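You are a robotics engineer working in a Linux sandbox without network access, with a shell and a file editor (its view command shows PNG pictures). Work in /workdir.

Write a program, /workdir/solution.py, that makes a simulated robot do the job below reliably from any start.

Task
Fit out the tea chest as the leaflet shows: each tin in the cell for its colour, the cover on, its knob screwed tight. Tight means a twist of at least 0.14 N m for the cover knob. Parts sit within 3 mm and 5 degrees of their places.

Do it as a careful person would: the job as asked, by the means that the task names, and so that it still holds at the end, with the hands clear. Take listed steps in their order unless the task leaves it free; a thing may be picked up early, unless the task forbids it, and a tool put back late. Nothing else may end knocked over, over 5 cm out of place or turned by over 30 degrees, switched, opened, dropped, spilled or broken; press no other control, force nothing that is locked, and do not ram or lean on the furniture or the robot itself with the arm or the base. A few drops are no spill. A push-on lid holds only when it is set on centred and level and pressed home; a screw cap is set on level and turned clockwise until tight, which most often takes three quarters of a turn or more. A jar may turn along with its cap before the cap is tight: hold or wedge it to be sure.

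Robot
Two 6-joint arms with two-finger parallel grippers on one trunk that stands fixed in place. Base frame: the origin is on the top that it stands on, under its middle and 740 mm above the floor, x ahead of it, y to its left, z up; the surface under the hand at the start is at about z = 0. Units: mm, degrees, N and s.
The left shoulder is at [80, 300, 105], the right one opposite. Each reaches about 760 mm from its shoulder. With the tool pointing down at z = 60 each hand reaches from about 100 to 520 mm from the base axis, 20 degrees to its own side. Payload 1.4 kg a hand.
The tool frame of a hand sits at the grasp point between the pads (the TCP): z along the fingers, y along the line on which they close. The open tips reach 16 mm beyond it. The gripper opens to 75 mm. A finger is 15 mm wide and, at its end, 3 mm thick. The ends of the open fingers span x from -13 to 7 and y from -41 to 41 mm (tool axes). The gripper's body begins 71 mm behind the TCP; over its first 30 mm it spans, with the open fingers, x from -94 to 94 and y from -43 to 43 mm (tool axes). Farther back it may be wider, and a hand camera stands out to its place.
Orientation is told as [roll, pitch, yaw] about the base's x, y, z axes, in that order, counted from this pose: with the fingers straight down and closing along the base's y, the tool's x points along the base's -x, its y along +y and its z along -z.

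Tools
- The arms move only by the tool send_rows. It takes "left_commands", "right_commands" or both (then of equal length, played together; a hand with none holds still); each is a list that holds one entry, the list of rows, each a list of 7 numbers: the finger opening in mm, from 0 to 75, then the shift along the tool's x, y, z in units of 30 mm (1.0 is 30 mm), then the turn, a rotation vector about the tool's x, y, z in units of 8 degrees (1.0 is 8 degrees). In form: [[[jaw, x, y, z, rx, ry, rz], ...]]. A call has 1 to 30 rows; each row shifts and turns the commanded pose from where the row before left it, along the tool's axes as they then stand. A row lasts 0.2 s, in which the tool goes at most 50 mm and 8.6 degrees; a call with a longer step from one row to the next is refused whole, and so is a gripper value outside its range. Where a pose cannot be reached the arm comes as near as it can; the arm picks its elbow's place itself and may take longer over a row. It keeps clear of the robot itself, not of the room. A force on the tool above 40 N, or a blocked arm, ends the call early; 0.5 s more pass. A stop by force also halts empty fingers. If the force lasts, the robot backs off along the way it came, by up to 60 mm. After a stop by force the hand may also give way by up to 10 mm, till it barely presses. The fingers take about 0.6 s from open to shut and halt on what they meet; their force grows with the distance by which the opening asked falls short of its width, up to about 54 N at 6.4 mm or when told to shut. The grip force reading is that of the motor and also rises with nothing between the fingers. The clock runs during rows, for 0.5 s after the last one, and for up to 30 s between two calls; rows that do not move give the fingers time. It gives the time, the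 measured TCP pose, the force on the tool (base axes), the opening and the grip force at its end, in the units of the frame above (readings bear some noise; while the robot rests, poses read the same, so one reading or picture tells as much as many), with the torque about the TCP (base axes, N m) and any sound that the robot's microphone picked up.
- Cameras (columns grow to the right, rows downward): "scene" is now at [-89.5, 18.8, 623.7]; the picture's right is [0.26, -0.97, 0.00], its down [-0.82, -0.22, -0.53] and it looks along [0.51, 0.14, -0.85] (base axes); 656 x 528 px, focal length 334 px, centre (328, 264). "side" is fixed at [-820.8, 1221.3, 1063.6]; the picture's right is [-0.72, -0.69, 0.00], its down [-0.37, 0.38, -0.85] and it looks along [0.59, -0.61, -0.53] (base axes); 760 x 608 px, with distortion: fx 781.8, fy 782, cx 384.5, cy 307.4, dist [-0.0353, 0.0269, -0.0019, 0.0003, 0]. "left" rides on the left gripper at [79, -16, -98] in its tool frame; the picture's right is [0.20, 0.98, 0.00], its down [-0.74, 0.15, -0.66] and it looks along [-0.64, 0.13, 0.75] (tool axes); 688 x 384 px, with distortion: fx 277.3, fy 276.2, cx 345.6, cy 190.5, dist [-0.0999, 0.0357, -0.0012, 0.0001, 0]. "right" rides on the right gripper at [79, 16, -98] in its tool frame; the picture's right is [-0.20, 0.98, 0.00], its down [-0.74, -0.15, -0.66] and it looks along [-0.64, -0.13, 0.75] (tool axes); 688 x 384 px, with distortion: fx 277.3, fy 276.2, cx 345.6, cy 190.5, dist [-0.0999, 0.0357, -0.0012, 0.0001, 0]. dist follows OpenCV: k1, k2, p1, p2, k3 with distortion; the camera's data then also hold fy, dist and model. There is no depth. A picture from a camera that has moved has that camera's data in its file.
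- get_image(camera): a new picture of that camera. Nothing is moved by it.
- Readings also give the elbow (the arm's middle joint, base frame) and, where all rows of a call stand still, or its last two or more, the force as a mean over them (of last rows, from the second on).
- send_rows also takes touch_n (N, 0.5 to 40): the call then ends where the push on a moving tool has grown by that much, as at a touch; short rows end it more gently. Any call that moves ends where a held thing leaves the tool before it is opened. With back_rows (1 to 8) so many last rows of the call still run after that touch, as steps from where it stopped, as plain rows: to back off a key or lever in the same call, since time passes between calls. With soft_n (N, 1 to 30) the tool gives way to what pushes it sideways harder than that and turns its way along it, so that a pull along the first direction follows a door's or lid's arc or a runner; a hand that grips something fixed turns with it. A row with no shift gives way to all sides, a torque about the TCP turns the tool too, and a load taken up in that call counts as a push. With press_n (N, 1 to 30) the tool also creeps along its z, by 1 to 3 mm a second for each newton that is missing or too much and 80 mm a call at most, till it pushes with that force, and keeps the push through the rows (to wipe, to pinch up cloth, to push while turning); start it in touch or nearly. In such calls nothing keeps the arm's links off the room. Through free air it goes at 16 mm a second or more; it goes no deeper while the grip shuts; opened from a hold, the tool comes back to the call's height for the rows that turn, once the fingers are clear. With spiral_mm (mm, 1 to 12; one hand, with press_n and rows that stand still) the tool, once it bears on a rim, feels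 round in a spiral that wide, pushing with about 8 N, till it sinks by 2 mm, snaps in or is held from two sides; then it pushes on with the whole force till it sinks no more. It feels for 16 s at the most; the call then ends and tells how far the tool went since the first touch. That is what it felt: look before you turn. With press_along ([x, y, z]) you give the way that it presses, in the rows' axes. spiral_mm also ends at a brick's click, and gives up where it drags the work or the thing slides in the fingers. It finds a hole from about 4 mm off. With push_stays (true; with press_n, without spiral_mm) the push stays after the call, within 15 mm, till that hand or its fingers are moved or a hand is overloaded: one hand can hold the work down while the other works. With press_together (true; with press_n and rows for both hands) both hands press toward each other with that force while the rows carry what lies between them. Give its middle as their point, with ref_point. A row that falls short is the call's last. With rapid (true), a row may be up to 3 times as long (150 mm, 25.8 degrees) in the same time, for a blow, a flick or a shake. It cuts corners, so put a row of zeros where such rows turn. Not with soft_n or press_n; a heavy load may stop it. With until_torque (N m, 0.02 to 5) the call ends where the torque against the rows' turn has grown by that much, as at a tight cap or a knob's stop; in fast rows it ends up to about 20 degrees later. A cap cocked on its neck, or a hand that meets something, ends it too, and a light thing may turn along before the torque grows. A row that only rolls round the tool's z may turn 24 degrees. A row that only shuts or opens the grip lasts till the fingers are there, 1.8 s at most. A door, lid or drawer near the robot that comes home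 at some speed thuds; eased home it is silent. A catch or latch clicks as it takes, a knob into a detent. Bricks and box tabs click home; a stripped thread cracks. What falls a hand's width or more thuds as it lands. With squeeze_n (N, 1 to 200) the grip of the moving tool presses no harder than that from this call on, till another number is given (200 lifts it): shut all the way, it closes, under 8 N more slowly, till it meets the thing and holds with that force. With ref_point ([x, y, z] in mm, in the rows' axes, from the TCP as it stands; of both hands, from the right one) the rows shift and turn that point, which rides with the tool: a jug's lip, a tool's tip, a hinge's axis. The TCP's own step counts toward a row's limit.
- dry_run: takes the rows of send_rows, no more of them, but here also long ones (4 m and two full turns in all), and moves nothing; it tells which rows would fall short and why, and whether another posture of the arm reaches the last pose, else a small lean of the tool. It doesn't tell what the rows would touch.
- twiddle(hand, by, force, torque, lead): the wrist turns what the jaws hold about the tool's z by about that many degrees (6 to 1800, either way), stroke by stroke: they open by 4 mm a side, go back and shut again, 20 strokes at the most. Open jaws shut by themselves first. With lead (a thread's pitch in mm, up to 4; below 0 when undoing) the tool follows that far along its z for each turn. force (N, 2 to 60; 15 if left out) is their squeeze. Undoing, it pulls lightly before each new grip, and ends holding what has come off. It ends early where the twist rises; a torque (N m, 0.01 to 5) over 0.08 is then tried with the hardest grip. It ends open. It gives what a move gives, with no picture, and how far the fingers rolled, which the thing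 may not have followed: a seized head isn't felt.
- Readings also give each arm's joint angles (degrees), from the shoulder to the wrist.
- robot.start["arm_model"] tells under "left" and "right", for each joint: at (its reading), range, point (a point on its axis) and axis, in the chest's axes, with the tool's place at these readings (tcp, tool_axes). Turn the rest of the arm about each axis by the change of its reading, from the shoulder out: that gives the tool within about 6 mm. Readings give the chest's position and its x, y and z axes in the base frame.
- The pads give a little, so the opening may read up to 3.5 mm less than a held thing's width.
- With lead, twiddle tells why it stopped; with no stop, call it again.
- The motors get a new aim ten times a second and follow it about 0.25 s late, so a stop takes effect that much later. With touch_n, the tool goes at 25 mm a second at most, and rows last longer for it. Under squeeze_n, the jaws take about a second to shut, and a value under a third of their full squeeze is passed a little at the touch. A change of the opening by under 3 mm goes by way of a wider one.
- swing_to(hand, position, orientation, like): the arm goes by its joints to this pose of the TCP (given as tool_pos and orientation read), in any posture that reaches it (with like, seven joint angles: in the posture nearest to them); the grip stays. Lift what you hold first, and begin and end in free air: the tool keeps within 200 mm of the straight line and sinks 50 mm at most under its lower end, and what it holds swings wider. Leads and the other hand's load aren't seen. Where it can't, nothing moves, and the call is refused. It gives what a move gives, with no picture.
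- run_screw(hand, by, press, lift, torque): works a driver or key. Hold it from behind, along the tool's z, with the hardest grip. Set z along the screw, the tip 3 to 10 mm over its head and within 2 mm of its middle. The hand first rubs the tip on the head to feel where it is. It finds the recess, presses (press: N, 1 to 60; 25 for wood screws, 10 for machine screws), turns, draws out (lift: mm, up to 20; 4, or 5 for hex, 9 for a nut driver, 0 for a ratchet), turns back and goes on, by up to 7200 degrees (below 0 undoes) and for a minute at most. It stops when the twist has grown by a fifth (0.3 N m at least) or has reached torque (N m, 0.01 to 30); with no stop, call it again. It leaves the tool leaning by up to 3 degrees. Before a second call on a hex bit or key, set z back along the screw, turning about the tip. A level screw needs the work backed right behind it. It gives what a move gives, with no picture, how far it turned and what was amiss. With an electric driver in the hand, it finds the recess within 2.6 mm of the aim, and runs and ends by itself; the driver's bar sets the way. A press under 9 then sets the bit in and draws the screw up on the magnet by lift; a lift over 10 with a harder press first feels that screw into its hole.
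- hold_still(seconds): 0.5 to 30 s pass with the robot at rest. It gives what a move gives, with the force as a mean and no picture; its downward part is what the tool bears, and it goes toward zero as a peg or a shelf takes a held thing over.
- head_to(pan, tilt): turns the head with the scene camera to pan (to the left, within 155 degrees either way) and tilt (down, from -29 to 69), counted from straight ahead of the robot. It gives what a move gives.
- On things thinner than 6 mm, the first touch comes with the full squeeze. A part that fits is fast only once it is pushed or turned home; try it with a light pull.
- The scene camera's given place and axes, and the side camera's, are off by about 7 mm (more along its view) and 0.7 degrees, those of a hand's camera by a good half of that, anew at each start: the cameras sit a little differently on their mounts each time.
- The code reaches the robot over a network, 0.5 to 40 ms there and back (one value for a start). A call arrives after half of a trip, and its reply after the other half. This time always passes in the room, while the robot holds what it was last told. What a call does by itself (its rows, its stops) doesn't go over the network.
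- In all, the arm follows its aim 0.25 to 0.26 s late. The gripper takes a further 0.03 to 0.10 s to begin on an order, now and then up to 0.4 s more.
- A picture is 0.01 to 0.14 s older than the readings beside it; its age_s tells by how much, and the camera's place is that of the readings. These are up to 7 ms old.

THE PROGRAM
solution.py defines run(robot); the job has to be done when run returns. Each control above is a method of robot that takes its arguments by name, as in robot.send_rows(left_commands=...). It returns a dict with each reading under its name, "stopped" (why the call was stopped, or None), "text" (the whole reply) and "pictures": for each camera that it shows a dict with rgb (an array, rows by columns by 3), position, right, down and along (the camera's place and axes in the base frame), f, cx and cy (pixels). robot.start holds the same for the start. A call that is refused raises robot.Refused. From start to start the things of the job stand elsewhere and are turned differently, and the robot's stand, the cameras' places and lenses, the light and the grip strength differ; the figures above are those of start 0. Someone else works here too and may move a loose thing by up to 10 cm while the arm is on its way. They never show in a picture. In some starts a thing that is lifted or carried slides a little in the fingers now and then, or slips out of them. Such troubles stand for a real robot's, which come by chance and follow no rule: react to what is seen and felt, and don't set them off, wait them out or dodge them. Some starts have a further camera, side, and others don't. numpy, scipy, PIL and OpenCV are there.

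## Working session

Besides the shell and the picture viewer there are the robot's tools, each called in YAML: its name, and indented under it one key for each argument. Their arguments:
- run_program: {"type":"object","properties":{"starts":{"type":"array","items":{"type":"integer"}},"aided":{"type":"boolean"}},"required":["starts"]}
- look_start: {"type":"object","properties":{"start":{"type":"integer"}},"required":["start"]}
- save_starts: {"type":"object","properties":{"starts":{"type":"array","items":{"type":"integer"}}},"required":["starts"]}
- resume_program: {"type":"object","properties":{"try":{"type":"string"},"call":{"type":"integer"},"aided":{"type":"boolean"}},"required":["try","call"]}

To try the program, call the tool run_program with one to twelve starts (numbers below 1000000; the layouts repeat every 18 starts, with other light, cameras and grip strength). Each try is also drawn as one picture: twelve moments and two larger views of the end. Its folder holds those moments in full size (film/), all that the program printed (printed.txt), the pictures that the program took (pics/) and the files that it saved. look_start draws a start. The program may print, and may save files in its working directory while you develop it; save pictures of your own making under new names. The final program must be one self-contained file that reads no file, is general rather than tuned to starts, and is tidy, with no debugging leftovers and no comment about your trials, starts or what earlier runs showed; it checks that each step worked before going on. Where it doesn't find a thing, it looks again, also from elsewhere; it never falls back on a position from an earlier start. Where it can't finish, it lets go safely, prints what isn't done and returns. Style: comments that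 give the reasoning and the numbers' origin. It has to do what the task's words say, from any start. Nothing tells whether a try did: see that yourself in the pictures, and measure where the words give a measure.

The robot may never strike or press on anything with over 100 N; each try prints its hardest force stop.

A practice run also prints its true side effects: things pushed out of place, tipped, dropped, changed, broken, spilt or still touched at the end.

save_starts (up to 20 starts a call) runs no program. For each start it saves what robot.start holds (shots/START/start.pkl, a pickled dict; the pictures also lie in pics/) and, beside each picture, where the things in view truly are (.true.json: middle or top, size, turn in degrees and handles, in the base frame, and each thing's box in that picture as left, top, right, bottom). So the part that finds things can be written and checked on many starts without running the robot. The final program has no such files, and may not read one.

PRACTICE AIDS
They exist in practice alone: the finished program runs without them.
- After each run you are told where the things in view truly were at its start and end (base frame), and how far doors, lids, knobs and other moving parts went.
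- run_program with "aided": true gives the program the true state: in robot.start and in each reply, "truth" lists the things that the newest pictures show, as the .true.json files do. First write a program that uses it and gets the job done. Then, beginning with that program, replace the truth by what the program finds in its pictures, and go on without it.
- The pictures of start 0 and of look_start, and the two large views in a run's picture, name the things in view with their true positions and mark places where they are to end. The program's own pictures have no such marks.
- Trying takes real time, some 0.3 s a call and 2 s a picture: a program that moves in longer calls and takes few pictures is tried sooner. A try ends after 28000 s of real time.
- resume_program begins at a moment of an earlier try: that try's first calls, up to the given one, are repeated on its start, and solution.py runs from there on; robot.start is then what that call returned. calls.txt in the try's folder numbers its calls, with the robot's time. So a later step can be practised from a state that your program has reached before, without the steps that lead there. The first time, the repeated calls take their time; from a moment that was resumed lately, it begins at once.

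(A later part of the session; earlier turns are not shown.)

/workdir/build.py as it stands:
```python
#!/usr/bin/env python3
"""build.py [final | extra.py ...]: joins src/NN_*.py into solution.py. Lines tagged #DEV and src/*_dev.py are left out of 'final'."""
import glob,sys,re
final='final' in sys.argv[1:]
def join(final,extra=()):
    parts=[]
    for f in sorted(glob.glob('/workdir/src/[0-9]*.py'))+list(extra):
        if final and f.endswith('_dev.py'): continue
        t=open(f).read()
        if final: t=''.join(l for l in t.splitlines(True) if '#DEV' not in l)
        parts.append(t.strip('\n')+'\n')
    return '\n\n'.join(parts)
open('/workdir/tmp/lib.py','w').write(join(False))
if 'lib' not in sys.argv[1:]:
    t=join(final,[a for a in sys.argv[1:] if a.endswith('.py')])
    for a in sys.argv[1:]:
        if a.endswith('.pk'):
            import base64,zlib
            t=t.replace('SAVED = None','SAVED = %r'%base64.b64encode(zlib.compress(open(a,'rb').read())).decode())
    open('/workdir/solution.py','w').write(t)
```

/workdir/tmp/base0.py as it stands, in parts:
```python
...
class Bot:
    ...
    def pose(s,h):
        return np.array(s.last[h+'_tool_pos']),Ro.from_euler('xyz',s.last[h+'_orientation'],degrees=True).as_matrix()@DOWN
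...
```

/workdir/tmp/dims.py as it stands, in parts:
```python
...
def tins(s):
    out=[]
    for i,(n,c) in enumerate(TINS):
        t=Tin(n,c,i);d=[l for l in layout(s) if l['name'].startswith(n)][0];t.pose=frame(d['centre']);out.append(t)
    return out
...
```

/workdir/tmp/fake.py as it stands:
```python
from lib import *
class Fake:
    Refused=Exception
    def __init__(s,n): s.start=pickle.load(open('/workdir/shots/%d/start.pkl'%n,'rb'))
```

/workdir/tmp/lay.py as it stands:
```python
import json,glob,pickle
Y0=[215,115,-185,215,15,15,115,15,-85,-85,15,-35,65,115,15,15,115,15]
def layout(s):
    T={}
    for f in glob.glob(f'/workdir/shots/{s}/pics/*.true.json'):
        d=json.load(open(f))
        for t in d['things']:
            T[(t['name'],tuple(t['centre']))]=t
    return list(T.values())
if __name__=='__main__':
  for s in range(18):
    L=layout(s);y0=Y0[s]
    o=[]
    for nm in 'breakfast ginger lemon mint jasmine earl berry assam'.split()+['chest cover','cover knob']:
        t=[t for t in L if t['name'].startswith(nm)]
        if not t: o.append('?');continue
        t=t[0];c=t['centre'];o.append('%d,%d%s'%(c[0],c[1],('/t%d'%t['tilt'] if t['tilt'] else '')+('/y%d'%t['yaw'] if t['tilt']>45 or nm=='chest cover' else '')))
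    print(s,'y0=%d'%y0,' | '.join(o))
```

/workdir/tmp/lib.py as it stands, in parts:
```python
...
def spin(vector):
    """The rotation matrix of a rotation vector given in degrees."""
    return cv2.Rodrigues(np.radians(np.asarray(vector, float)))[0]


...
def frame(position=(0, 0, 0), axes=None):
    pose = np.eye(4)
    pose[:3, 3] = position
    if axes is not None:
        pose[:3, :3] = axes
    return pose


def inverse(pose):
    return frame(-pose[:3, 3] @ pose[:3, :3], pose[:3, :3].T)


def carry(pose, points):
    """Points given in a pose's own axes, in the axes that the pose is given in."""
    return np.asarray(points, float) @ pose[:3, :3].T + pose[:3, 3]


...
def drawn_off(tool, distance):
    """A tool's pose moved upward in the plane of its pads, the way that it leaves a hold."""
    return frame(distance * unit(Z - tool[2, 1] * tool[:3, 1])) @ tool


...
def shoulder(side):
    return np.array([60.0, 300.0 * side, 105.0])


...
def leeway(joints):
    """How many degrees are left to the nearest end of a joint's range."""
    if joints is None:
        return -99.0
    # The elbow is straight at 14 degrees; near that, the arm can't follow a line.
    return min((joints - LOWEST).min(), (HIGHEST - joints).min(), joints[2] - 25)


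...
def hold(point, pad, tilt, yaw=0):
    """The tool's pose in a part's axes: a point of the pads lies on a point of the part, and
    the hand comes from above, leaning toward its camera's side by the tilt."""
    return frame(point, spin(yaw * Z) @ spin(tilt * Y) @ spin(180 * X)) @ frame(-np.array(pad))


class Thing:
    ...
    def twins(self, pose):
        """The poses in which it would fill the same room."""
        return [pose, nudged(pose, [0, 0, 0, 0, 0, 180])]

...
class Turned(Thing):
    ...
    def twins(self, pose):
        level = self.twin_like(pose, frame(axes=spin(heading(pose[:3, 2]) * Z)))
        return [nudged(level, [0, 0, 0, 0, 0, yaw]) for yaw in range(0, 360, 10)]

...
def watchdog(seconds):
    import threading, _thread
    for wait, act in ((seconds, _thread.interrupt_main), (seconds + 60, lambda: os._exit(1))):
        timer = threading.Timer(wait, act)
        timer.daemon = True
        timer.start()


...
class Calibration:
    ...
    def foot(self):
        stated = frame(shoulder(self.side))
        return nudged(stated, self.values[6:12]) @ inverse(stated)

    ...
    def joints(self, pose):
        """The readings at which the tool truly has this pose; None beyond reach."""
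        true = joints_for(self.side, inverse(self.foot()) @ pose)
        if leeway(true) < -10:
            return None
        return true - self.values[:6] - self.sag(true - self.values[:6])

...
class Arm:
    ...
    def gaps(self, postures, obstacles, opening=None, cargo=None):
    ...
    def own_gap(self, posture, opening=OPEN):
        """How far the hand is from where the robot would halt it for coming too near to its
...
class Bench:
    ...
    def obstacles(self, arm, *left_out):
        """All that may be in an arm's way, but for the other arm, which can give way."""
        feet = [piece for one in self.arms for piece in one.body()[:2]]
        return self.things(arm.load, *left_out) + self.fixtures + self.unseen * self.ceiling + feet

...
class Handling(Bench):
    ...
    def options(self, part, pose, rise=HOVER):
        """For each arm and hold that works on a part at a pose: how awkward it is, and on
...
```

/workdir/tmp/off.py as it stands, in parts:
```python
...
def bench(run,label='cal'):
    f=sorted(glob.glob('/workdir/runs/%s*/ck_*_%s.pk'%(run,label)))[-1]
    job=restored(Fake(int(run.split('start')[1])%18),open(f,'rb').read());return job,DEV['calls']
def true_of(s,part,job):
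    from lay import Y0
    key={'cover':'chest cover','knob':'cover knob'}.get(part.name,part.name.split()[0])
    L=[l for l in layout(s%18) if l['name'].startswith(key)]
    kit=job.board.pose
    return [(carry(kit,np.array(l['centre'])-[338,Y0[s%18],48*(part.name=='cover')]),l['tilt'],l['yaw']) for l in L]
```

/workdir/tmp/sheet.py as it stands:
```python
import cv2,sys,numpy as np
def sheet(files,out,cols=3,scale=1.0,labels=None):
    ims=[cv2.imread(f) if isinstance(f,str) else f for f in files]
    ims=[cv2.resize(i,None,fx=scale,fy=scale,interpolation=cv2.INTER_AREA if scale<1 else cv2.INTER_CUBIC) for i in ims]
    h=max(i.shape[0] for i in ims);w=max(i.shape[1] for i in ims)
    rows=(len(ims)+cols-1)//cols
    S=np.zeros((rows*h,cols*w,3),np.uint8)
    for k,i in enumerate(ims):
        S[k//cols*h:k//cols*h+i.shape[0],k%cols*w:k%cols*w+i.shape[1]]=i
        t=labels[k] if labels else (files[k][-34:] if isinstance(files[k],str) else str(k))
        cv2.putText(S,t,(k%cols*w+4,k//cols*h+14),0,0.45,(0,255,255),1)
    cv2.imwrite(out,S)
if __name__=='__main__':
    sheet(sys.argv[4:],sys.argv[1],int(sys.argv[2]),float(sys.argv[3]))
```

run_program:
  starts: [19,23,24,26,29,33]
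  aided: true

```text
start 19: the program ran to its end; ended at 825 s after 544 calls; force stops 0; side effects: none; picture: runs/026_start19/film.png
truly, at the start (base frame, mm): long divider middle [478.0, 115.0, 27.0], turned -90.0 degrees; short divider middle [248.0, 415.0, 27.0], turned -90.0 degrees; short divider middle [293.0, 415.0, 27.0], turned -90.0 degrees; short divider middle [338.0, 415.0, 27.0], turned -90.0 degrees; breakfast tea tin middle [450.0, -247.0, 43.0], turned 13.0 degrees; ginger tea tin middle [185.0, 255.0, 40.0], turned -68.0 degrees; lemon tea tin middle [364.0, -136.0, 43.0], turned 100.0 degrees; mint tea tin middle [182.0, -133.0, 39.0], turned -102.0 degrees; jasmine tea tin middle [150.0, -319.0, 24.0], turned -82.0 degrees; earl grey tea tin middle [364.0, -377.0, 35.0], turned -32.0 degrees; berry tea tin middle [286.0, -241.0, 43.0], turned 87.0 degrees; assam tea tin middle [620.0, -171.0, 35.0], turned 86.0 degrees; chest cover middle [443.0, 407.0, 56.0], turned -90.0 degrees; cover knob middle [218.0, 53.0, 24.0], turned 63.0 degrees; sugar pot lid middle [255.0, 867.0, 15.0], turned -90.0 degrees; sugar pot middle [155.0, 867.0, 26.0], turned -125.0 degrees
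truly, at the end (base frame, mm): long divider middle [338.0, 115.0, 37.0], turned -90.0 degrees; short divider middle [338.0, 115.0, 37.0], turned 180.0 degrees; short divider middle [338.0, 171.0, 37.0], turned 180.0 degrees; short divider middle [338.0, 59.0, 37.0], turned 180.0 degrees; breakfast tea tin middle [364.0, 199.0, 53.0], turned 44.0 degrees; ginger tea tin middle [367.0, 143.0, 53.0], turned -3.0 degrees; lemon tea tin middle [367.0, 88.0, 53.0], turned 175.0 degrees; mint tea tin middle [366.0, 33.0, 53.0], turned -177.0 degrees; jasmine tea tin middle [150.0, -319.0, 24.0], turned -82.0 degrees; earl grey tea tin middle [364.0, -377.0, 35.0], turned -32.0 degrees; berry tea tin middle [286.0, -241.0, 43.0], turned 87.0 degrees; assam tea tin middle [620.0, -171.0, 35.0], turned 86.0 degrees; chest cover middle [443.0, 407.0, 56.0], turned -90.0 degrees; cover knob middle [218.0, 53.0, 24.0], turned 63.0 degrees; tea chest middle [338.0, 115.0, 33.0], turned -90.0 degrees; prep board middle [363.0, 115.0, 11.0], turned -90.0 degrees

start 23: the program ran to its end; ended at 1266 s after 710 calls; force stops 0; side effects: none; picture: runs/026_start23/film.png
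truly, at the start (base frame, mm): long divider middle [478.0, 15.0, 27.0], turned -90.0 degrees; short divider middle [248.0, 315.0, 27.0], turned -90.0 degrees; short divider middle [293.0, 315.0, 27.0], turned -90.0 degrees; short divider middle [338.0, 315.0, 27.0], turned -90.0 degrees; breakfast tea tin middle [372.0, -159.0, 43.0], turned -110.0 degrees; ginger tea tin middle [211.0, -121.0, 43.0], turned 80.0 degrees; lemon tea tin middle [116.0, -191.0, 35.0], turned -79.0 degrees; mint tea tin middle [256.0, -260.0, 43.0], turned -163.0 degrees; jasmine tea tin middle [268.0, -469.0, 24.0], turned -176.0 degrees; earl grey tea tin middle [481.0, -293.0, 43.0], turned 93.0 degrees; berry tea tin middle [156.0, -290.0, 35.0], turned -123.0 degrees; assam tea tin middle [453.0, -366.0, 43.0], turned -68.0 degrees; chest cover middle [519.0, 369.0, 56.0], turned -35.0 degrees; cover knob middle [132.0, 262.0, 16.0], turned 150.0 degrees; prep board middle [363.0, 15.0, 11.0], turned -90.0 degrees; tea chest middle [338.0, 15.0, 33.0], turned -90.0 degrees
truly, at the end (base frame, mm): long divider middle [338.0, 15.0, 37.0], turned -90.0 degrees; short divider middle [338.0, 15.0, 37.0], turned -180.0 degrees; short divider middle [339.0, 71.0, 37.0], turned 180.0 degrees; short divider middle [338.0, -41.0, 37.0], turned 180.0 degrees; breakfast tea tin middle [365.0, 97.0, 53.0], turned -142.0 degrees; ginger tea tin middle [368.0, 43.0, 53.0], turned 101.0 degrees; lemon tea tin middle [366.0, -13.0, 53.0], turned -176.0 degrees; mint tea tin middle [367.0, -68.0, 53.0], turned -74.0 degrees; jasmine tea tin middle [310.0, 101.0, 53.0], turned -96.0 degrees; earl grey tea tin middle [310.0, 45.0, 53.0], turned 95.0 degrees; berry tea tin middle [310.0,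 -14.0, 53.0], turned 22.0 degrees; assam tea tin middle [310.0, -69.0, 53.0], turned -95.0 degrees; chest cover middle [339.0, 16.0, 66.0], turned -90.0 degrees; cover knob middle [339.0, 16.0, 117.0], turned 15.0 degrees; tea chest middle [338.0, 15.0, 33.0], turned -90.0 degrees; prep board middle [363.0, 15.0, 11.0], turned -90.0 degrees

start 24: the program ran to its end; ended at 946 s after 603 calls; force stops 0; side effects: none; picture: runs/026_start24/film.png
truly, at the start (base frame, mm): long divider middle [478.0, 115.0, 27.0], turned -90.0 degrees; short divider middle [248.0, 415.0, 27.0], turned -90.0 degrees; short divider middle [293.0, 415.0, 27.0], turned -90.0 degrees; short divider middle [338.0, 415.0, 27.0], turned -90.0 degrees; breakfast tea tin middle [522.0, -164.0, 43.0], turned -96.0 degrees; ginger tea tin middle [229.0, -236.0, 43.0], turned 23.0 degrees; lemon tea tin middle [131.0, -139.0, 35.0], turned 176.0 degrees; mint tea tin middle [181.0, -23.0, 39.0], turned 118.0 degrees; jasmine tea tin middle [420.0, -113.0, 43.0], turned -119.0 degrees; earl grey tea tin middle [257.0, -341.0, 39.0], turned -58.0 degrees; berry tea tin middle [392.0, -341.0, 35.0], turned 85.0 degrees; assam tea tin middle [457.0, -238.0, 43.0], turned 57.0 degrees; chest cover middle [478.0, 471.0, 54.0], turned -93.0 degrees; cover knob middle [324.0, 515.0, 24.0], turned 24.0 degrees; sugar pot middle [155.0, 867.0, 26.0], turned -125.0 degrees; sugar pot lid middle [255.0, 867.0, 15.0], turned -90.0 degrees
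truly, at the end (base frame, mm): long divider middle [338.0, 115.0, 37.0], turned -90.0 degrees; short divider middle [338.0, 60.0, 37.0], turned -180.0 degrees; short divider middle [338.0, 115.0, 37.0], turned -180.0 degrees; short divider middle [338.0, 172.0, 37.0], turned 180.0 degrees; breakfast tea tin middle [367.0, 201.0, 53.0], turned -55.0 degrees; ginger tea tin middle [368.0, 146.0, 53.0], turned 88.0 degrees; lemon tea tin middle [367.0, 86.0, 53.0], turned -157.0 degrees; mint tea tin middle [364.0, 33.0, 53.0], turned -122.0 degrees; jasmine tea tin middle [312.0, 198.0, 53.0], turned -114.0 degrees; earl grey tea tin middle [312.0, 146.0, 53.0], turned 77.0 degrees; berry tea tin middle [310.0, 87.0, 53.0], turned 135.0 degrees; assam tea tin middle [310.0, 31.0, 53.0], turned -158.0 degrees; chest cover middle [338.0, 116.0, 66.0], turned -91.0 degrees; cover knob middle [338.0, 116.0, 117.0], turned -79.0 degrees; tea chest middle [338.0, 115.0, 33.0], turned -90.0 degrees; prep board middle [363.0, 115.0, 11.0], turned -90.0 degrees

start 26: the program ran to its end; ended at 1219 s after 716 calls; force stops 0; side effects: none; picture: runs/026_start26/film.png
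truly, at the start (base frame, mm): long divider middle [478.0, -85.0, 27.0], turned -90.0 degrees; short divider middle [248.0, 215.0, 27.0], turned -90.0 degrees; short divider middle [293.0, 215.0, 27.0], turned -90.0 degrees; short divider middle [338.0, 215.0, 27.0], turned -90.0 degrees; breakfast tea tin middle [156.0, -296.0, 35.0], turned 164.0 degrees; ginger tea tin middle [461.0, -277.0, 43.0], turned -85.0 degrees; lemon tea tin middle [352.0, -374.0, 43.0], turned -53.0 degrees; mint tea tin middle [368.0, -567.0, 24.0], turned -180.0 degrees; jasmine tea tin middle [182.0, -94.0, 39.0], turned -121.0 degrees; earl grey tea tin middle [567.0, -400.0, 24.0], turned -93.0 degrees; berry tea tin middle [445.0, -487.0, 43.0], turned 173.0 degrees; assam tea tin middle [122.0, -195.0, 35.0], turned 104.0 degrees; chest cover middle [534.0, 248.0, 55.0], turned 4.0 degrees; cover knob middle [205.0, 108.0, 24.0], turned -156.0 degrees; prep board middle [363.0, -85.0, 11.0], turned -90.0 degrees; tea chest middle [338.0, -85.0, 33.0], turned -90.0 degrees
truly, at the end (base frame, mm): long divider middle [338.0, -85.0, 37.0], turned -90.0 degrees; short divider middle [338.0, -85.0, 37.0], turned 0.0 degrees; short divider middle [338.0, -29.0, 37.0], turned 0.0 degrees; short divider middle [337.0, -140.0, 37.0], turned 0.0 degrees; breakfast tea tin middle [365.0, -2.0, 53.0], turned -72.0 degrees; ginger tea tin middle [365.0, -57.0, 53.0], turned 2.0 degrees; lemon tea tin middle [365.0, -113.0, 53.0], turned -23.0 degrees; mint tea tin middle [365.0, -166.0, 53.0], turned -9.0 degrees; jasmine tea tin middle [310.0, -1.0, 53.0], turned 48.0 degrees; earl grey tea tin middle [310.0, -57.0, 53.0], turned -176.0 degrees; berry tea tin middle [310.0, -112.0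, 53.0], turned 166.0 degrees; assam tea tin middle [309.0, -168.0, 53.0], turned 57.0 degrees; chest cover middle [338.0, -85.0, 66.0], turned -91.0 degrees; cover knob middle [338.0, -85.0, 117.0], turned -165.0 degrees; tea chest middle [338.0, -85.0, 33.0], turned -90.0 degrees; prep board middle [363.0, -85.0, 11.0], turned -90.0 degrees

start 29: the program ran to its end; ended at 1109 s after 676 calls; force stops 0; side effects: none; picture: runs/026_start29/film.png
truly, at the start (base frame, mm): long divider middle [478.0, -35.0, 27.0], turned -90.0 degrees; short divider middle [248.0, 265.0, 27.0], turned -90.0 degrees; short divider middle [293.0, 265.0, 27.0], turned -90.0 degrees; short divider middle [338.0, 265.0, 27.0], turned -90.0 degrees; breakfast tea tin middle [436.0, -403.0, 43.0], turned 99.0 degrees; ginger tea tin middle [466.0, -267.0, 43.0], turned 15.0 degrees; lemon tea tin middle [210.0, -82.0, 43.0], turned -35.0 degrees; mint tea tin middle [61.0, -138.0, 35.0], turned 56.0 degrees; jasmine tea tin middle [154.0, -163.0, 24.0], turned 93.0 degrees; earl grey tea tin middle [376.0, -227.0, 43.0], turned -45.0 degrees; berry tea tin middle [340.0, -402.0, 43.0], turned 152.0 degrees; assam tea tin middle [207.0, -482.0, 40.0], turned 13.0 degrees; chest cover middle [458.0, 318.0, 56.0], turned -89.0 degrees; cover knob middle [231.0, 138.0, 24.0], turned -34.0 degrees; tea chest middle [338.0, -35.0, 33.0], turned -90.0 degrees; prep board middle [363.0, -35.0, 11.0], turned -90.0 degrees
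truly, at the end (base frame, mm): long divider middle [338.0, -35.0, 37.0], turned -90.0 degrees; short divider middle [338.0, -35.0, 37.0], turned 0.0 degrees; short divider middle [338.0, 21.0, 37.0], turned 0.0 degrees; short divider middle [337.0, -91.0, 37.0], turned 0.0 degrees; breakfast tea tin middle [367.0, 49.0, 53.0], turned 169.0 degrees; ginger tea tin middle [365.0, -7.0, 53.0], turned 79.0 degrees; lemon tea tin middle [366.0, -63.0, 53.0], turned -32.0 degrees; mint tea tin middle [366.0, -117.0, 53.0], turned 168.0 degrees; jasmine tea tin middle [311.0, 51.0, 53.0], turned -175.0 degrees; earl grey tea tin middle [311.0, -7.0, 53.0], turned 65.0 degrees; berry tea tin middle [310.0, -62.0, 53.0], turned -89.0 degrees; assam tea tin middle [310.0, -117.0, 53.0], turned -128.0 degrees; chest cover middle [338.0, -34.0, 66.0], turned -91.0 degrees; cover knob middle [338.0, -34.0, 117.0], turned -80.0 degrees; tea chest middle [338.0, -35.0, 33.0], turned -90.0 degrees; prep board middle [363.0, -35.0, 11.0], turned -90.0 degrees

start 33: the program ran to its end; ended at 1046 s after 647 calls; force stops 0; side effects: none; picture: runs/026_start33/film.png
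truly, at the start (base frame, mm): long divider middle [478.0, 15.0, 27.0], turned -90.0 degrees; short divider middle [248.0, 315.0, 27.0], turned -90.0 degrees; short divider middle [293.0, 315.0, 27.0], turned -90.0 degrees; short divider middle [338.0, 315.0, 27.0], turned -90.0 degrees; breakfast tea tin middle [75.0, -139.0, 35.0], turned -180.0 degrees; ginger tea tin middle [153.0, -11.0, 24.0], turned 90.0 degrees; lemon tea tin middle [316.0, -262.0, 43.0], turned 159.0 degrees; mint tea tin middle [418.0, -462.0, 24.0], turned 177.0 degrees; jasmine tea tin middle [140.0, -123.0, 35.0], turned 95.0 degrees; earl grey tea tin middle [477.0, -163.0, 43.0], turned 168.0 degrees; berry tea tin middle [513.0, -289.0, 43.0], turned 177.0 degrees; assam tea tin middle [263.0, -164.0, 43.0], turned 73.0 degrees; chest cover middle [443.0, 307.0, 56.0], turned -90.0 degrees; cover knob middle [210.0, 109.0, 24.0], turned -69.0 degrees; prep board middle [363.0, 15.0, 11.0], turned -90.0 degrees; tea chest middle [338.0, 15.0, 33.0], turned -90.0 degrees
truly, at the end (base frame, mm): long divider middle [338.0, 15.0, 37.0], turned -90.0 degrees; short divider middle [338.0, -41.0, 37.0], turned 180.0 degrees; short divider middle [338.0, 15.0, 37.0], turned -180.0 degrees; short divider middle [338.0, 71.0, 37.0], turned 180.0 degrees; breakfast tea tin middle [366.0, 98.0, 53.0], turned -124.0 degrees; ginger tea tin middle [366.0, 45.0, 53.0], turned 51.0 degrees; lemon tea tin middle [367.0, -13.0, 53.0], turned -97.0 degrees; mint tea tin middle [367.0, -67.0, 53.0], turned 36.0 degrees; jasmine tea tin middle [309.0, 99.0, 53.0], turned 151.0 degrees; earl grey tea tin middle [310.0, 43.0, 53.0], turned -75.0 degrees; berry tea tin middle [310.0, -13.0, 53.0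], turned -48.0 degrees; assam tea tin middle [309.0, -70.0, 53.0], turned 54.0 degrees; chest cover middle [338.0, 15.0, 66.0], turned -91.0 degrees; cover knob middle [338.0, 15.0, 117.0], turned -25.0 degrees; tea chest middle [338.0, 14.0, 33.0], turned -90.0 degrees; prep board middle [363.0, 15.0, 11.0], turned -90.0 degrees
```

```bash
cd /workdir && ./sm 026; tail -qn1 runs/026*/log.txt; cp -r src tmp/src_026; ./lg 026_start19 "CHECKPOINT mint" | head -40
```

```text
== 026_start19: [419 568] mint tin
[377 528] SETBACK the mint tin doesn't go into its cell [([367, 33, 101], -167, 6)]
[401 551] SETBACK the mint tin doesn't go into its cell [([367, 33, 101], -179, 5)]
[419 568] SETBACK no hold brings the jasmine tin to its place [([150, -319, 24], -82, 90)]
[439 616] SETBACK no hold brings the jasmine tin to its place [([150, -319, 24], -82, 90)]
[458 650] SETBACK no hold brings the jasmine tin to its place [([150, -319, 24], -82, 90)]
[463 659] REPLY send_rows None {'right hand out of reach, approached as far as the arm can': 'row 4 (row 4: the arm would meet the other arm; short by
[464 660] REPLY send_rows None {'right hand out of reach, approached as far as the arm can': 'row 1 (row 1: the arm would meet the other arm; short by
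[471 674] SETBACK no hold brings the jasmine tin to its place [([150, -319, 24], -82, 90)]
[480 689] SETBACK no hold brings the jasmine tin to its place [([150, -319, 24], -82, 90)]
[491 709] SETBACK no hold brings the jasmine tin to its place [([150, -319, 24], -82, 90)]
[502 732] SETBACK no hold brings the jasmine tin to its place [([150, -319, 24], -82, 90)]
[506 744] REPLY send_rows None {'right hand out of reach, approached as far as the arm can': 'row 5 (row 5: the arm would meet the other arm; short by
[516 765] SETBACK no hold brings the jasmine tin to its place [([150, -319, 24], -82, 90)]
[528 780] SETBACK no hold brings the jasmine tin to its place [([150, -319, 24], -82, 90)]
== 026_start23: [709 1263] knob real
[263 386] TRUTH moved breakfast tea tin [372, -159, 43] [319, -195, 44] -125 1
[264 389] TRUTH moved breakfast tea tin [319, -195, 44] [289, -213, 43] -124 0
[266 391] SETBACK the breakfast tin isn't where it was expected [([289, -213, 43], -124, 0)]
[280 409] SETBACK the breakfast tin lies otherwise than it seemed [([289, -213, 43], -124, 0)]
[303 508] SETBACK the breakfast tin lies otherwise than it seemed [([335, 515, 24], 65, 90)]
[332 548] SETBACK the breakfast tin doesn't go into its cell [([367, 96, 99], -125, 5)]
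[571 920] SETBACK the knob lies otherwise than it seemed [([132, 262, 16], 150, 180)]
== 026_start24: [602 944] knob real
== 026_start26: [715 1216] knob real
[275 420] TRUTH moved breakfast tea tin [156, -296, 35] [160, -377, 35] 166 0
[278 425] SETBACK the breakfast tin isn't where it was expected [([160, -380, 35], 166, 0)]
[342 526] REPLY send_rows stopped in row 5 (right hand): the held thing left the tool {'stopped in row 5 (right hand)': 'the held thing left the tool;
[342 526] SETBACK the lemon tin isn't where it was expected [([354, -375, 43], -60, 0)]
[679 1156] SETBACK the right arm doesn't come to its aim [([338, -84, 117], -165, 0)]
[687 1171] REPLY send_rows stopped in row 18 (right hand): the held thing left the tool {'stopped in row 18 (right hand)': 'the held thing left the to
[687 1171] SETBACK the right arm stopped in row 18 (right hand): the held thing left the tool [([337, -84, 117], -164, 0)]
[696 1187] REPLY send_rows stopped in row 13 (right hand): the held thing left the tool {'stopped in row 13 (right hand)': 'the held thing left the to
[696 1187] SETBACK the right arm stopped in row 13 (right hand): the held thing left the tool [([337, -86, 117], -164, 0)]
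== 026_start29: [675 1107] knob real
[375 548] REPLY send_rows None {'left hand out of reach, approached as far as the arm can': "row 3 (row 3: the arm would meet the robot's body; short 
[375 548] SETBACK the left arm fell short [([154, -163, 24], 93, 90)]
[382 561] REPLY send_rows None {'left hand out of reach, approached as far as the arm can': "row 1 (row 1: the arm would meet the robot's body; short 
[382 561] SETBACK the left arm fell short [([154, -163, 24], 93, 90)]
[389 577] SETBACK the jasmine tin lies otherwise than it seemed [([154, -163, 24], 93, 90)]
[400 596] REPLY send_rows None {'left hand out of reach, approached as far as the arm can': "row 2 (row 2: the arm would meet the robot's body; short 
[400 596] SETBACK the left arm fell short [([154, -163, 24], 93, 90)]
[465 721] confirm earl grey tin False [0. 0. 0. 0. 0. 0.]
[468 724] confirm earl grey tin False [0. 0. 0. 0. 0. 0.]
[472 727] TRUTH moved berry tea tin [340, -402, 43] [398, -407, 43] 144 0
[475 736] SETBACK the berry tin isn't where it was expected [([398, -407, 43], 144, 0)]
== 026_start33: [646 1043] knob real
[349 520] confirm ginger tin False [0. 0. 0. 0. 0. 0.]
[417 630] confirm mint tin False [0. 0. 0. 0. 0. 0.]
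[485 727] confirm berry tin False [0. 0. 0. 0. 0. 0.]
[544 825] END real 845 cpu 220
[710 1266] END real 1237 cpu 305
[603 946] END real 883 cpu 102
[716 1219] END real 1116 cpu 178
[676 1109] END real 1054 cpu 192
[647 1046] END real 1000 cpu 167
[419 568] CHECKPOINT mint tin real 610 cpu 123 mem 390
[419 568] plan jasmine tin 0 inf
[419 568] SETBACK no hold brings the jasmine tin to its place [([150.0, -319.0, 24.0], -82.0, 90)]
[420 572] CHECKPOINT recover real 614 cpu 124 mem 390
[431 597] spot jasmine tin 0.56 (([151.78, -299.97, 27.26]), ([-0.99, -0.11, 0.05]))
[439 616] spot jasmine tin 0.57 (([151.64, -300.1 , 27.06]), ([-0.99, -0.11, 0.04]))
[439 616] plan jasmine tin 0 inf
[439 616] SETBACK no hold brings the jasmine tin to its place [([150.0, -319.0, 24.0], -82.0, 90)]
[439 616] CHECKPOINT recover real 656 cpu 141 mem 390
[450 633] spot jasmine tin 0.63 (([152.05, -301.1 , 23.63]), ([-0.99, -0.14, -0.01]))
[458 650] spot jasmine tin 0.73 (([152.38, -305.79, 22.82]), ([-0.99, -0.13, 0.01]))
[458 650] plan jasmine tin 0 inf
[458 650] SETBACK no hold brings the jasmine tin to its place [([150.0, -319.0, 24.0], -82.0, 90)]
[458 650] CHECKPOINT recover real 689 cpu 153 mem 390
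[463 659] REPLY send_rows None {'right hand out of reach, approached as far as the arm can': 'row 4 (row 4: the arm would meet the other arm; short by 12.0 mm and 4.0 degrees)'}
[464 660] REPLY send_rows None {'right hand out of reach, approached as far as the arm can': 'row 1 (row 1: the arm would meet the other arm; short by 12.0 mm and 4.0 degrees)'}
[464 660] spot jasmine tin 0.60 (([155.69, -320.2 , 10.48]), ([-0.97, -0.24, -0.08]))
[471 674] spot jasmine tin 0.75 (([153.26, -309.14, 20.49]), ([-0.99, -0.15, 0.]))
[471 674] plan jasmine tin 0 inf
[471 674] SETBACK no hold brings the jasmine tin to its place [([150.0, -319.0, 24.0], -82.0, 90)]
[471 674] CHECKPOINT recover real 708 cpu 160 mem 390
[480 689] spot jasmine tin 0.76 (([152.58, -308.68, 22.48]), ([-0.99, -0.14, 0.02]))
[480 689] plan jasmine tin 0 inf
[480 689] SETBACK no hold brings the jasmine tin to its place [([150.0, -319.0, 24.0], -82.0, 90)]
[480 689] CHECKPOINT recover real 726 cpu 169 mem 390
[491 709] spot jasmine tin 0.64 (([153.39, -303.28, 24.14]), ([-0.99, -0.13, 0.04]))
[491 709] spot jasmine tin 0.64 (([153.39, -303.28, 24.14]), ([-0.99, -0.13, 0.04]))
[491 709] plan jasmine tin 0 inf
[491 709] SETBACK no hold brings the jasmine tin to its place [([150.0, -319.0, 24.0], -82.0, 90)]
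[491 709] CHECKPOINT recover real 744 cpu 177 mem 390
[502 732] spot jasmine tin 0.73 (([152.63, -319.23, 11.1]), ([-0.99, -0.17, -0.]))
[502 732] plan jasmine tin 0 inf
[502 732] SETBACK no hold brings the jasmine tin to its place [([150.0, -319.0, 24.0], -82.0, 90)]
[502 732] CHECKPOINT recover real 766 cpu 186 mem 390
[506 744] REPLY send_rows None {'right hand out of reach, approached as far as the arm can': 'row 5 (row 5: the arm would meet the other arm; short by 10.0 mm and 3.0 degrees)'}
[509 750] spot jasmine tin 0.58 (([153.19, -304.85, 21.7]), ([-0.99, -0.12, 0.04]))
[516 765] spot jasmine tin 0.59 (([153.25, -303.55, 23.01]), ([-0.99, -0.11, 0.04]))
[516 765] plan jasmine tin 0 inf
[516 765] SETBACK no hold brings the jasmine tin to its place [([150.0, -319.0, 24.0], -82.0, 90)]
[516 765] CHECKPOINT recover real 793 cpu 196 mem 390
```

```bash
cd /workdir && ls runs/026_start19/film | head -20; ls runs/026_start19/v4[2-9]*.pkl | sed 's/.*\/v//; s/.pkl//' | tr '\n' ' '; C=3 S=0.9 ./pv 026_start19 423 426 431 435 439 444
```

```text
00_0s.png
01_30s.png
02_59s.png
03_99s.png
04_133s.png
05_166s.png
06_270s.png
07_334s.png
08_461s.png
09_641s.png
10_718s.png
11_825s.png
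424 428 431 435 439 443 446 450 454 458 462 467 471 474 477 480 484 488 491 495 498 
```

View /workdir/runs/026_start19/film.png

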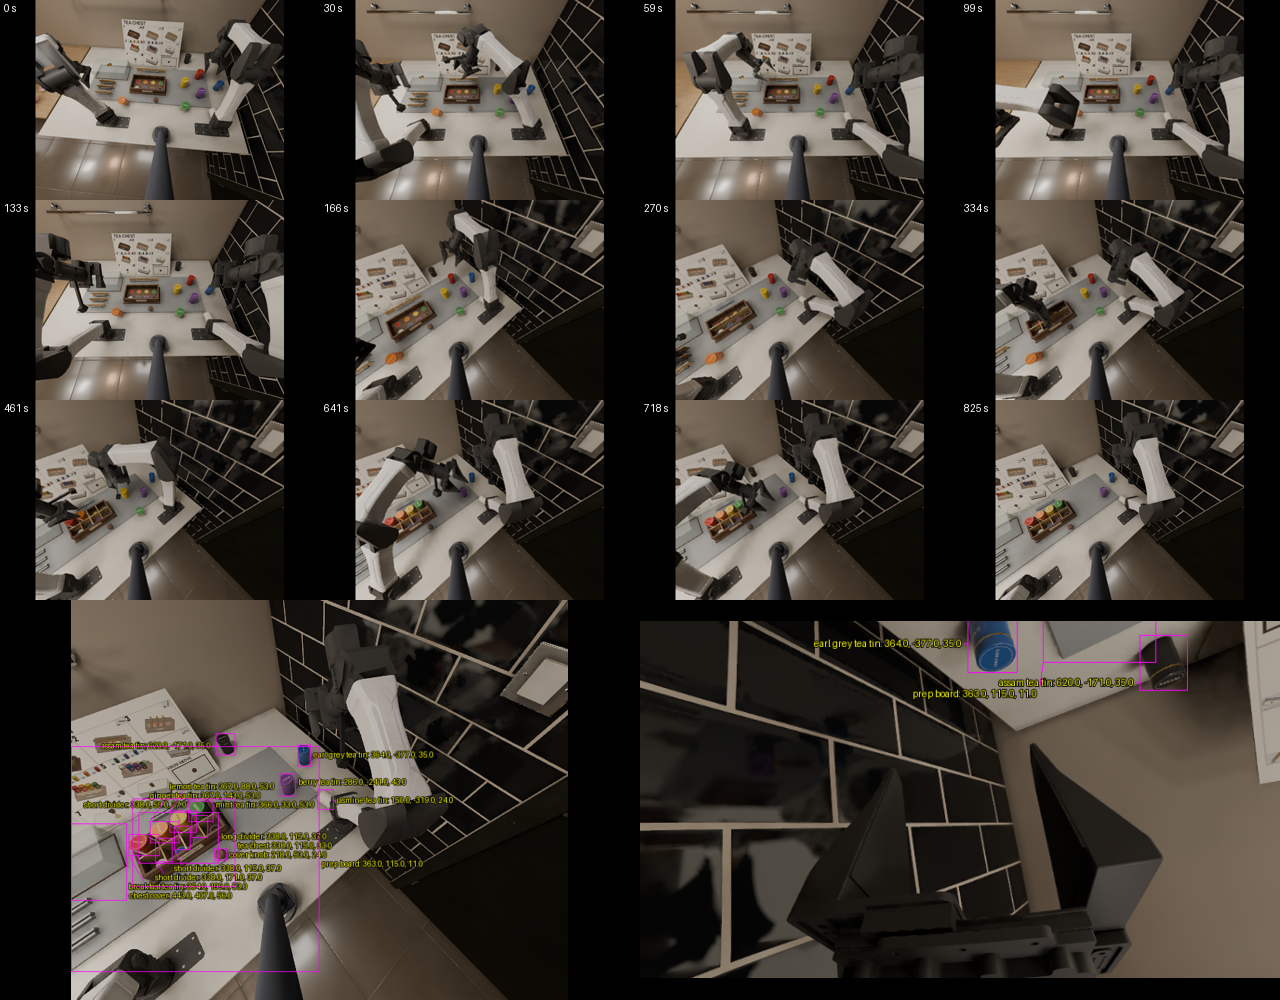

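```bash
cd /workdir && ./build.py lib && cd tmp && cat > q2.py <<'EOF'
from off import *
watchdog(400)
job,_=bench('026_start19','minttin')
p=job.tins[4]
print(p.pose[:3,3],p.pose[:3,2],true_of(19,p,job),job.chest.place,[ (carry(a.calibration.foot(),shoulder(a.side)),a.calibration.values[:6]) for a in job.arms])
for t in job.tins[5:]: print(t.name,t.place,true_of(19,t,job))
arm=job.arms[1]
p.pose=frame([152.5,-307,24],spin(188*Z)@spin(90*Y))
obs=job.obstacles(arm,p)
rows=[]
for h in (0,-10,-20,-27,-31):
  for tilt in list(range(60,181,5))+list(range(-175,-59,5)):
    for pad in (5,12):
      H=hold(h*Z,pad*Z,tilt)
      for tw in p.twins(p.pose):
        tool=tw@H
        if tool[2,2]>-0.3 or abs(tool[2,1])>.52: continue
        q=arm.calibration.joints(tool)
        if leeway(q)<0: continue
        hi=arm.calibration.joints(drawn_off(tool,38))
        g=arm.gaps([q],obs,59)[:,0]
        rows.append((min(leeway(q),arm.own_gap(q,59)),h,tilt,pad,round(tool[2,1],2),round(leeway(q)),round(leeway(hi)),round(arm.own_gap(q,59)),None if hi is None else round(arm.own_gap(hi,59)),obs[g.argmin()].name,round(g.min()),q.round()))
rows.sort(key=lambda r:-r[0])
for r in rows[:40]: print(*r[1:])
EOF
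OMP_NUM_THREADS=1 python3 q2.py
```

```text
[ 155.45 -311.95   20.52] [-0.99 -0.15  0.02] [(array([ 155.64, -310.64,   24.  ]), 90, -82.0)] [338.96 125.76   6.67] [(array([ 74.04, 311.72, 100.49]), array([-0.51,  0.31, -0.1 ,  3.41, -2.22,  0.3 ])), (array([  75.18, -295.18,  100.55]), array([ 0.01,  1.14, -0.65,  2.75, -2.07,  0.27]))]
earl grey tin [ 371.22 -368.19   34.11] [(array([ 370.24, -366.37,   35.  ]), 0, -32.0)]
berry tin [ 289.51 -233.35   42.7 ] [(array([ 290.81, -231.21,   43.  ]), 0, 87.0)]
assam tin [ 622.81 -157.93   34.04] [(array([ 624.05, -157.67,   35.  ]), 0, 86.0)]
-31 -120 5 0.5 15 6 14 26 berry tin -5 [-12.  17. 127.  73.  79. -33.]
-31 -115 12 0.5 15 6 14 27 worktop 2 [-15.  13. 127.  73.  78. -34.]
-31 -125 12 -0.5 14 5 15 23 berry tin -16 [ 17.  19. 126.  74. 111.  25.]
-20 -120 12 0.5 14 5 14 27 berry tin 0 [-14.  16. 128.  74.  80. -34.]
-27 -130 5 -0.5 14 5 14 21 berry tin -18 [ 15.  23. 127.  74. 110.  25.]
-20 -125 5 0.5 14 5 14 25 berry tin -5 [-11.  20. 128.  74.  81. -33.]
-27 -120 12 0.5 13 5 16 28 berry tin -2 [-13.  17. 126.  75.  79. -34.]
-31 -130 5 -0.5 13 5 17 23 berry tin -19 [ 15.  24. 126.  75. 110.  25.]
-31 -120 12 0.5 13 4 17 28 berry tin -2 [-13.  17. 125.  75.  79. -34.]
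-27 -120 5 0.5 15 6 13 25 berry tin -4 [-13.  17. 128.  73.  79. -34.]
-27 -125 5 0.5 13 5 16 26 berry tin -8 [-11.  21. 126.  75.  81. -33.]
-27 -115 12 0.5 15 6 13 27 worktop 2 [-15.  12. 128.  73.  78. -35.]
-31 -125 5 0.5 13 4 18 27 berry tin -10 [-10.  21. 125.  75.  80. -33.]
-10 -125 12 0.5 13 4 14 23 berry tin 0 [-12.  18. 128.  75.  82. -34.]
-10 -130 5 0.5 13 4 13 20 worktop -12 [-10.  22. 128.  75.  83. -33.]
-20 -130 12 -0.5 13 4 13 22 berry tin -15 [ 15.  22. 127.  75. 109.  26.]
-27 -125 12 -0.5 14 5 12 21 berry tin -17 [ 17.  18. 127.  74. 110.  25.]
0 -125 12 0.5 13 4 12 14 worktop 1 [-13.  16. 131.  75.  82. -35.]
-20 -135 5 -0.5 12 4 15 21 berry tin -23 [ 13.  26. 126.  76. 109.  25.]
-27 -130 12 -0.5 12 4 17 24 berry tin -17 [ 15.  23. 125.  76. 109.  25.]
-20 -125 12 0.5 12 3 17 28 berry tin -5 [-12.  20. 126.  76.  81. -34.]
0 -135 5 0.5 12 4 13 12 worktop -20 [ -9.  25. 129.  76.  84. -33.]
0 -130 12 0.5 12 3 14 14 worktop -7 [-11.  21. 129.  76.  83. -34.]
-10 -120 12 0.5 14 5 12 23 worktop 2 [-15.  14. 130.  74.  80. -35.]
-20 -130 5 0.5 12 3 16 26 worktop -12 [ -9.  24. 126.  76.  82. -33.]
-31 -130 12 -0.5 12 3 20 26 berry tin -21 [ 15.  24. 124.  76. 110.  25.]
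-31 -125 5 -0.5 15 7 12 20 berry tin -14 [ 16.  19. 128.  73. 111.  25.]
-10 -135 12 -0.5 12 3 13 21 berry tin -20 [ 14.  25. 127.  76. 108.  26.]
-27 -125 12 0.5 11 3 19 29 berry tin -7 [-11.  21. 124.  77.  81. -33.]
-27 -135 5 -0.5 11 3 19 24 berry tin -22 [ 13.  27. 124.  77. 109.  25.]
0 -130 5 0.5 13 5 11 13 worktop -12 [-11.  21. 131.  75.  83. -34.]
-10 -125 5 0.5 14 5 11 22 worktop -4 [-12.  18. 130.  74.  81. -34.]
-31 -125 12 0.5 11 3 20 30 berry tin -7 [-11.  22. 123.  77.  81. -33.]
-10 -140 5 -0.5 11 3 14 20 berry tin -35 [ 12.  29. 127.  77. 108.  26.]
-27 -130 5 0.5 11 3 19 28 berry tin -12 [ -9.  25. 124.  77.  82. -32.]
-20 -115 12 0.5 15 6 11 26 worktop 2 [-16.  11. 130.  73.  78. -35.]
-10 -130 12 0.5 11 3 16 22 worktop -7 [-10.  22. 127.  77.  83. -33.]
-20 -120 5 0.5 15 6 11 24 worktop -3 [-13.  16. 129.  73.  80. -34.]
-31 -115 5 0.5 17 8 11 24 worktop -3 [-15.  13. 129.  71.  78. -34.]
-10 -135 5 0.5 11 3 16 19 worktop -20 [ -8.  26. 126.  77.  84. -33.]
```

```bash
cd /workdir/tmp && cat > q3.py <<'EOF'
from off import *
from lay import Y0
watchdog(400)
for d in sorted(glob.glob('/workdir/runs/02[0-9]_start*')):
    run=d.split('/')[-1]
    try: job,_=bench(run)
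    except Exception as e: continue
    s=int(run.split('start')[1])
    feet=np.array([carry(inverse(job.board.pose),carry(a.calibration.foot(),shoulder(a.side))) for a in job.arms])+[338,Y0[s%18],0]
    print(run,(feet-[shoulder(1),shoulder(-1)]).round().tolist())
job,_=bench('026_start19','minttin')
p=job.tins[4]
for pose in (p.pose,frame([152.5,-307,24],spin(188*Z)@spin(90*Y)),frame([155.6,-310.6,24],spin(188*Z)@spin(90*Y))):
    p.pose=pose
    b=job.tins[6];keep_=b.pose;b.pose=None
    print(sorted((round(c),k[1]) for k,(c,_) in job.options(p,p.pose).items()),job.ceiling)
    b.pose=keep_
EOF
OMP_NUM_THREADS=1 python3 q3.py
```

```text
020_start25 [[-3.0, 3.0, -1.0], [1.0, -2.0, -0.0]]
023_start18 [[8.0, -3.0, -8.0], [-13.0, 1.0, -3.0]]
023_start20 [[23.0, -2.0, -4.0], [-11.0, -0.0, -2.0]]
023_start21 [[-2.0, 0.0, -1.0], [-1.0, 5.0, 0.0]]
023_start23 [[6.0, 0.0, -3.0], [3.0, 4.0, -2.0]]
023_start24 [[0.0, -4.0, -1.0], [7.0, -4.0, -4.0]]
023_start26 [[-9.0, -1.0, -3.0], [-5.0, -1.0, -0.0]]
025_start18 [[8.0, -2.0, -5.0], [-13.0, 1.0, -0.0]]
025_start21 [[-1.0, 3.0, -2.0], [1.0, 3.0, -3.0]]
026_start19 [[15.0, 4.0, -5.0], [10.0, -3.0, -4.0]]
026_start23 [[6.0, -0.0, -0.0], [3.0, 3.0, -2.0]]
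026_start24 [[1.0, -2.0, -2.0], [8.0, -3.0, -3.0]]
026_start26 [[-7.0, -3.0, -1.0], [-5.0, -0.0, -0.0]]
026_start29 [[15.0, -3.0, -4.0], [10.0, -1.0, -3.0]]
026_start33 [[4.0, -1.0, -1.0], [11.0, 3.0, -0.0]]
[] False
[] False
[(20, np.int64(48))] False
```

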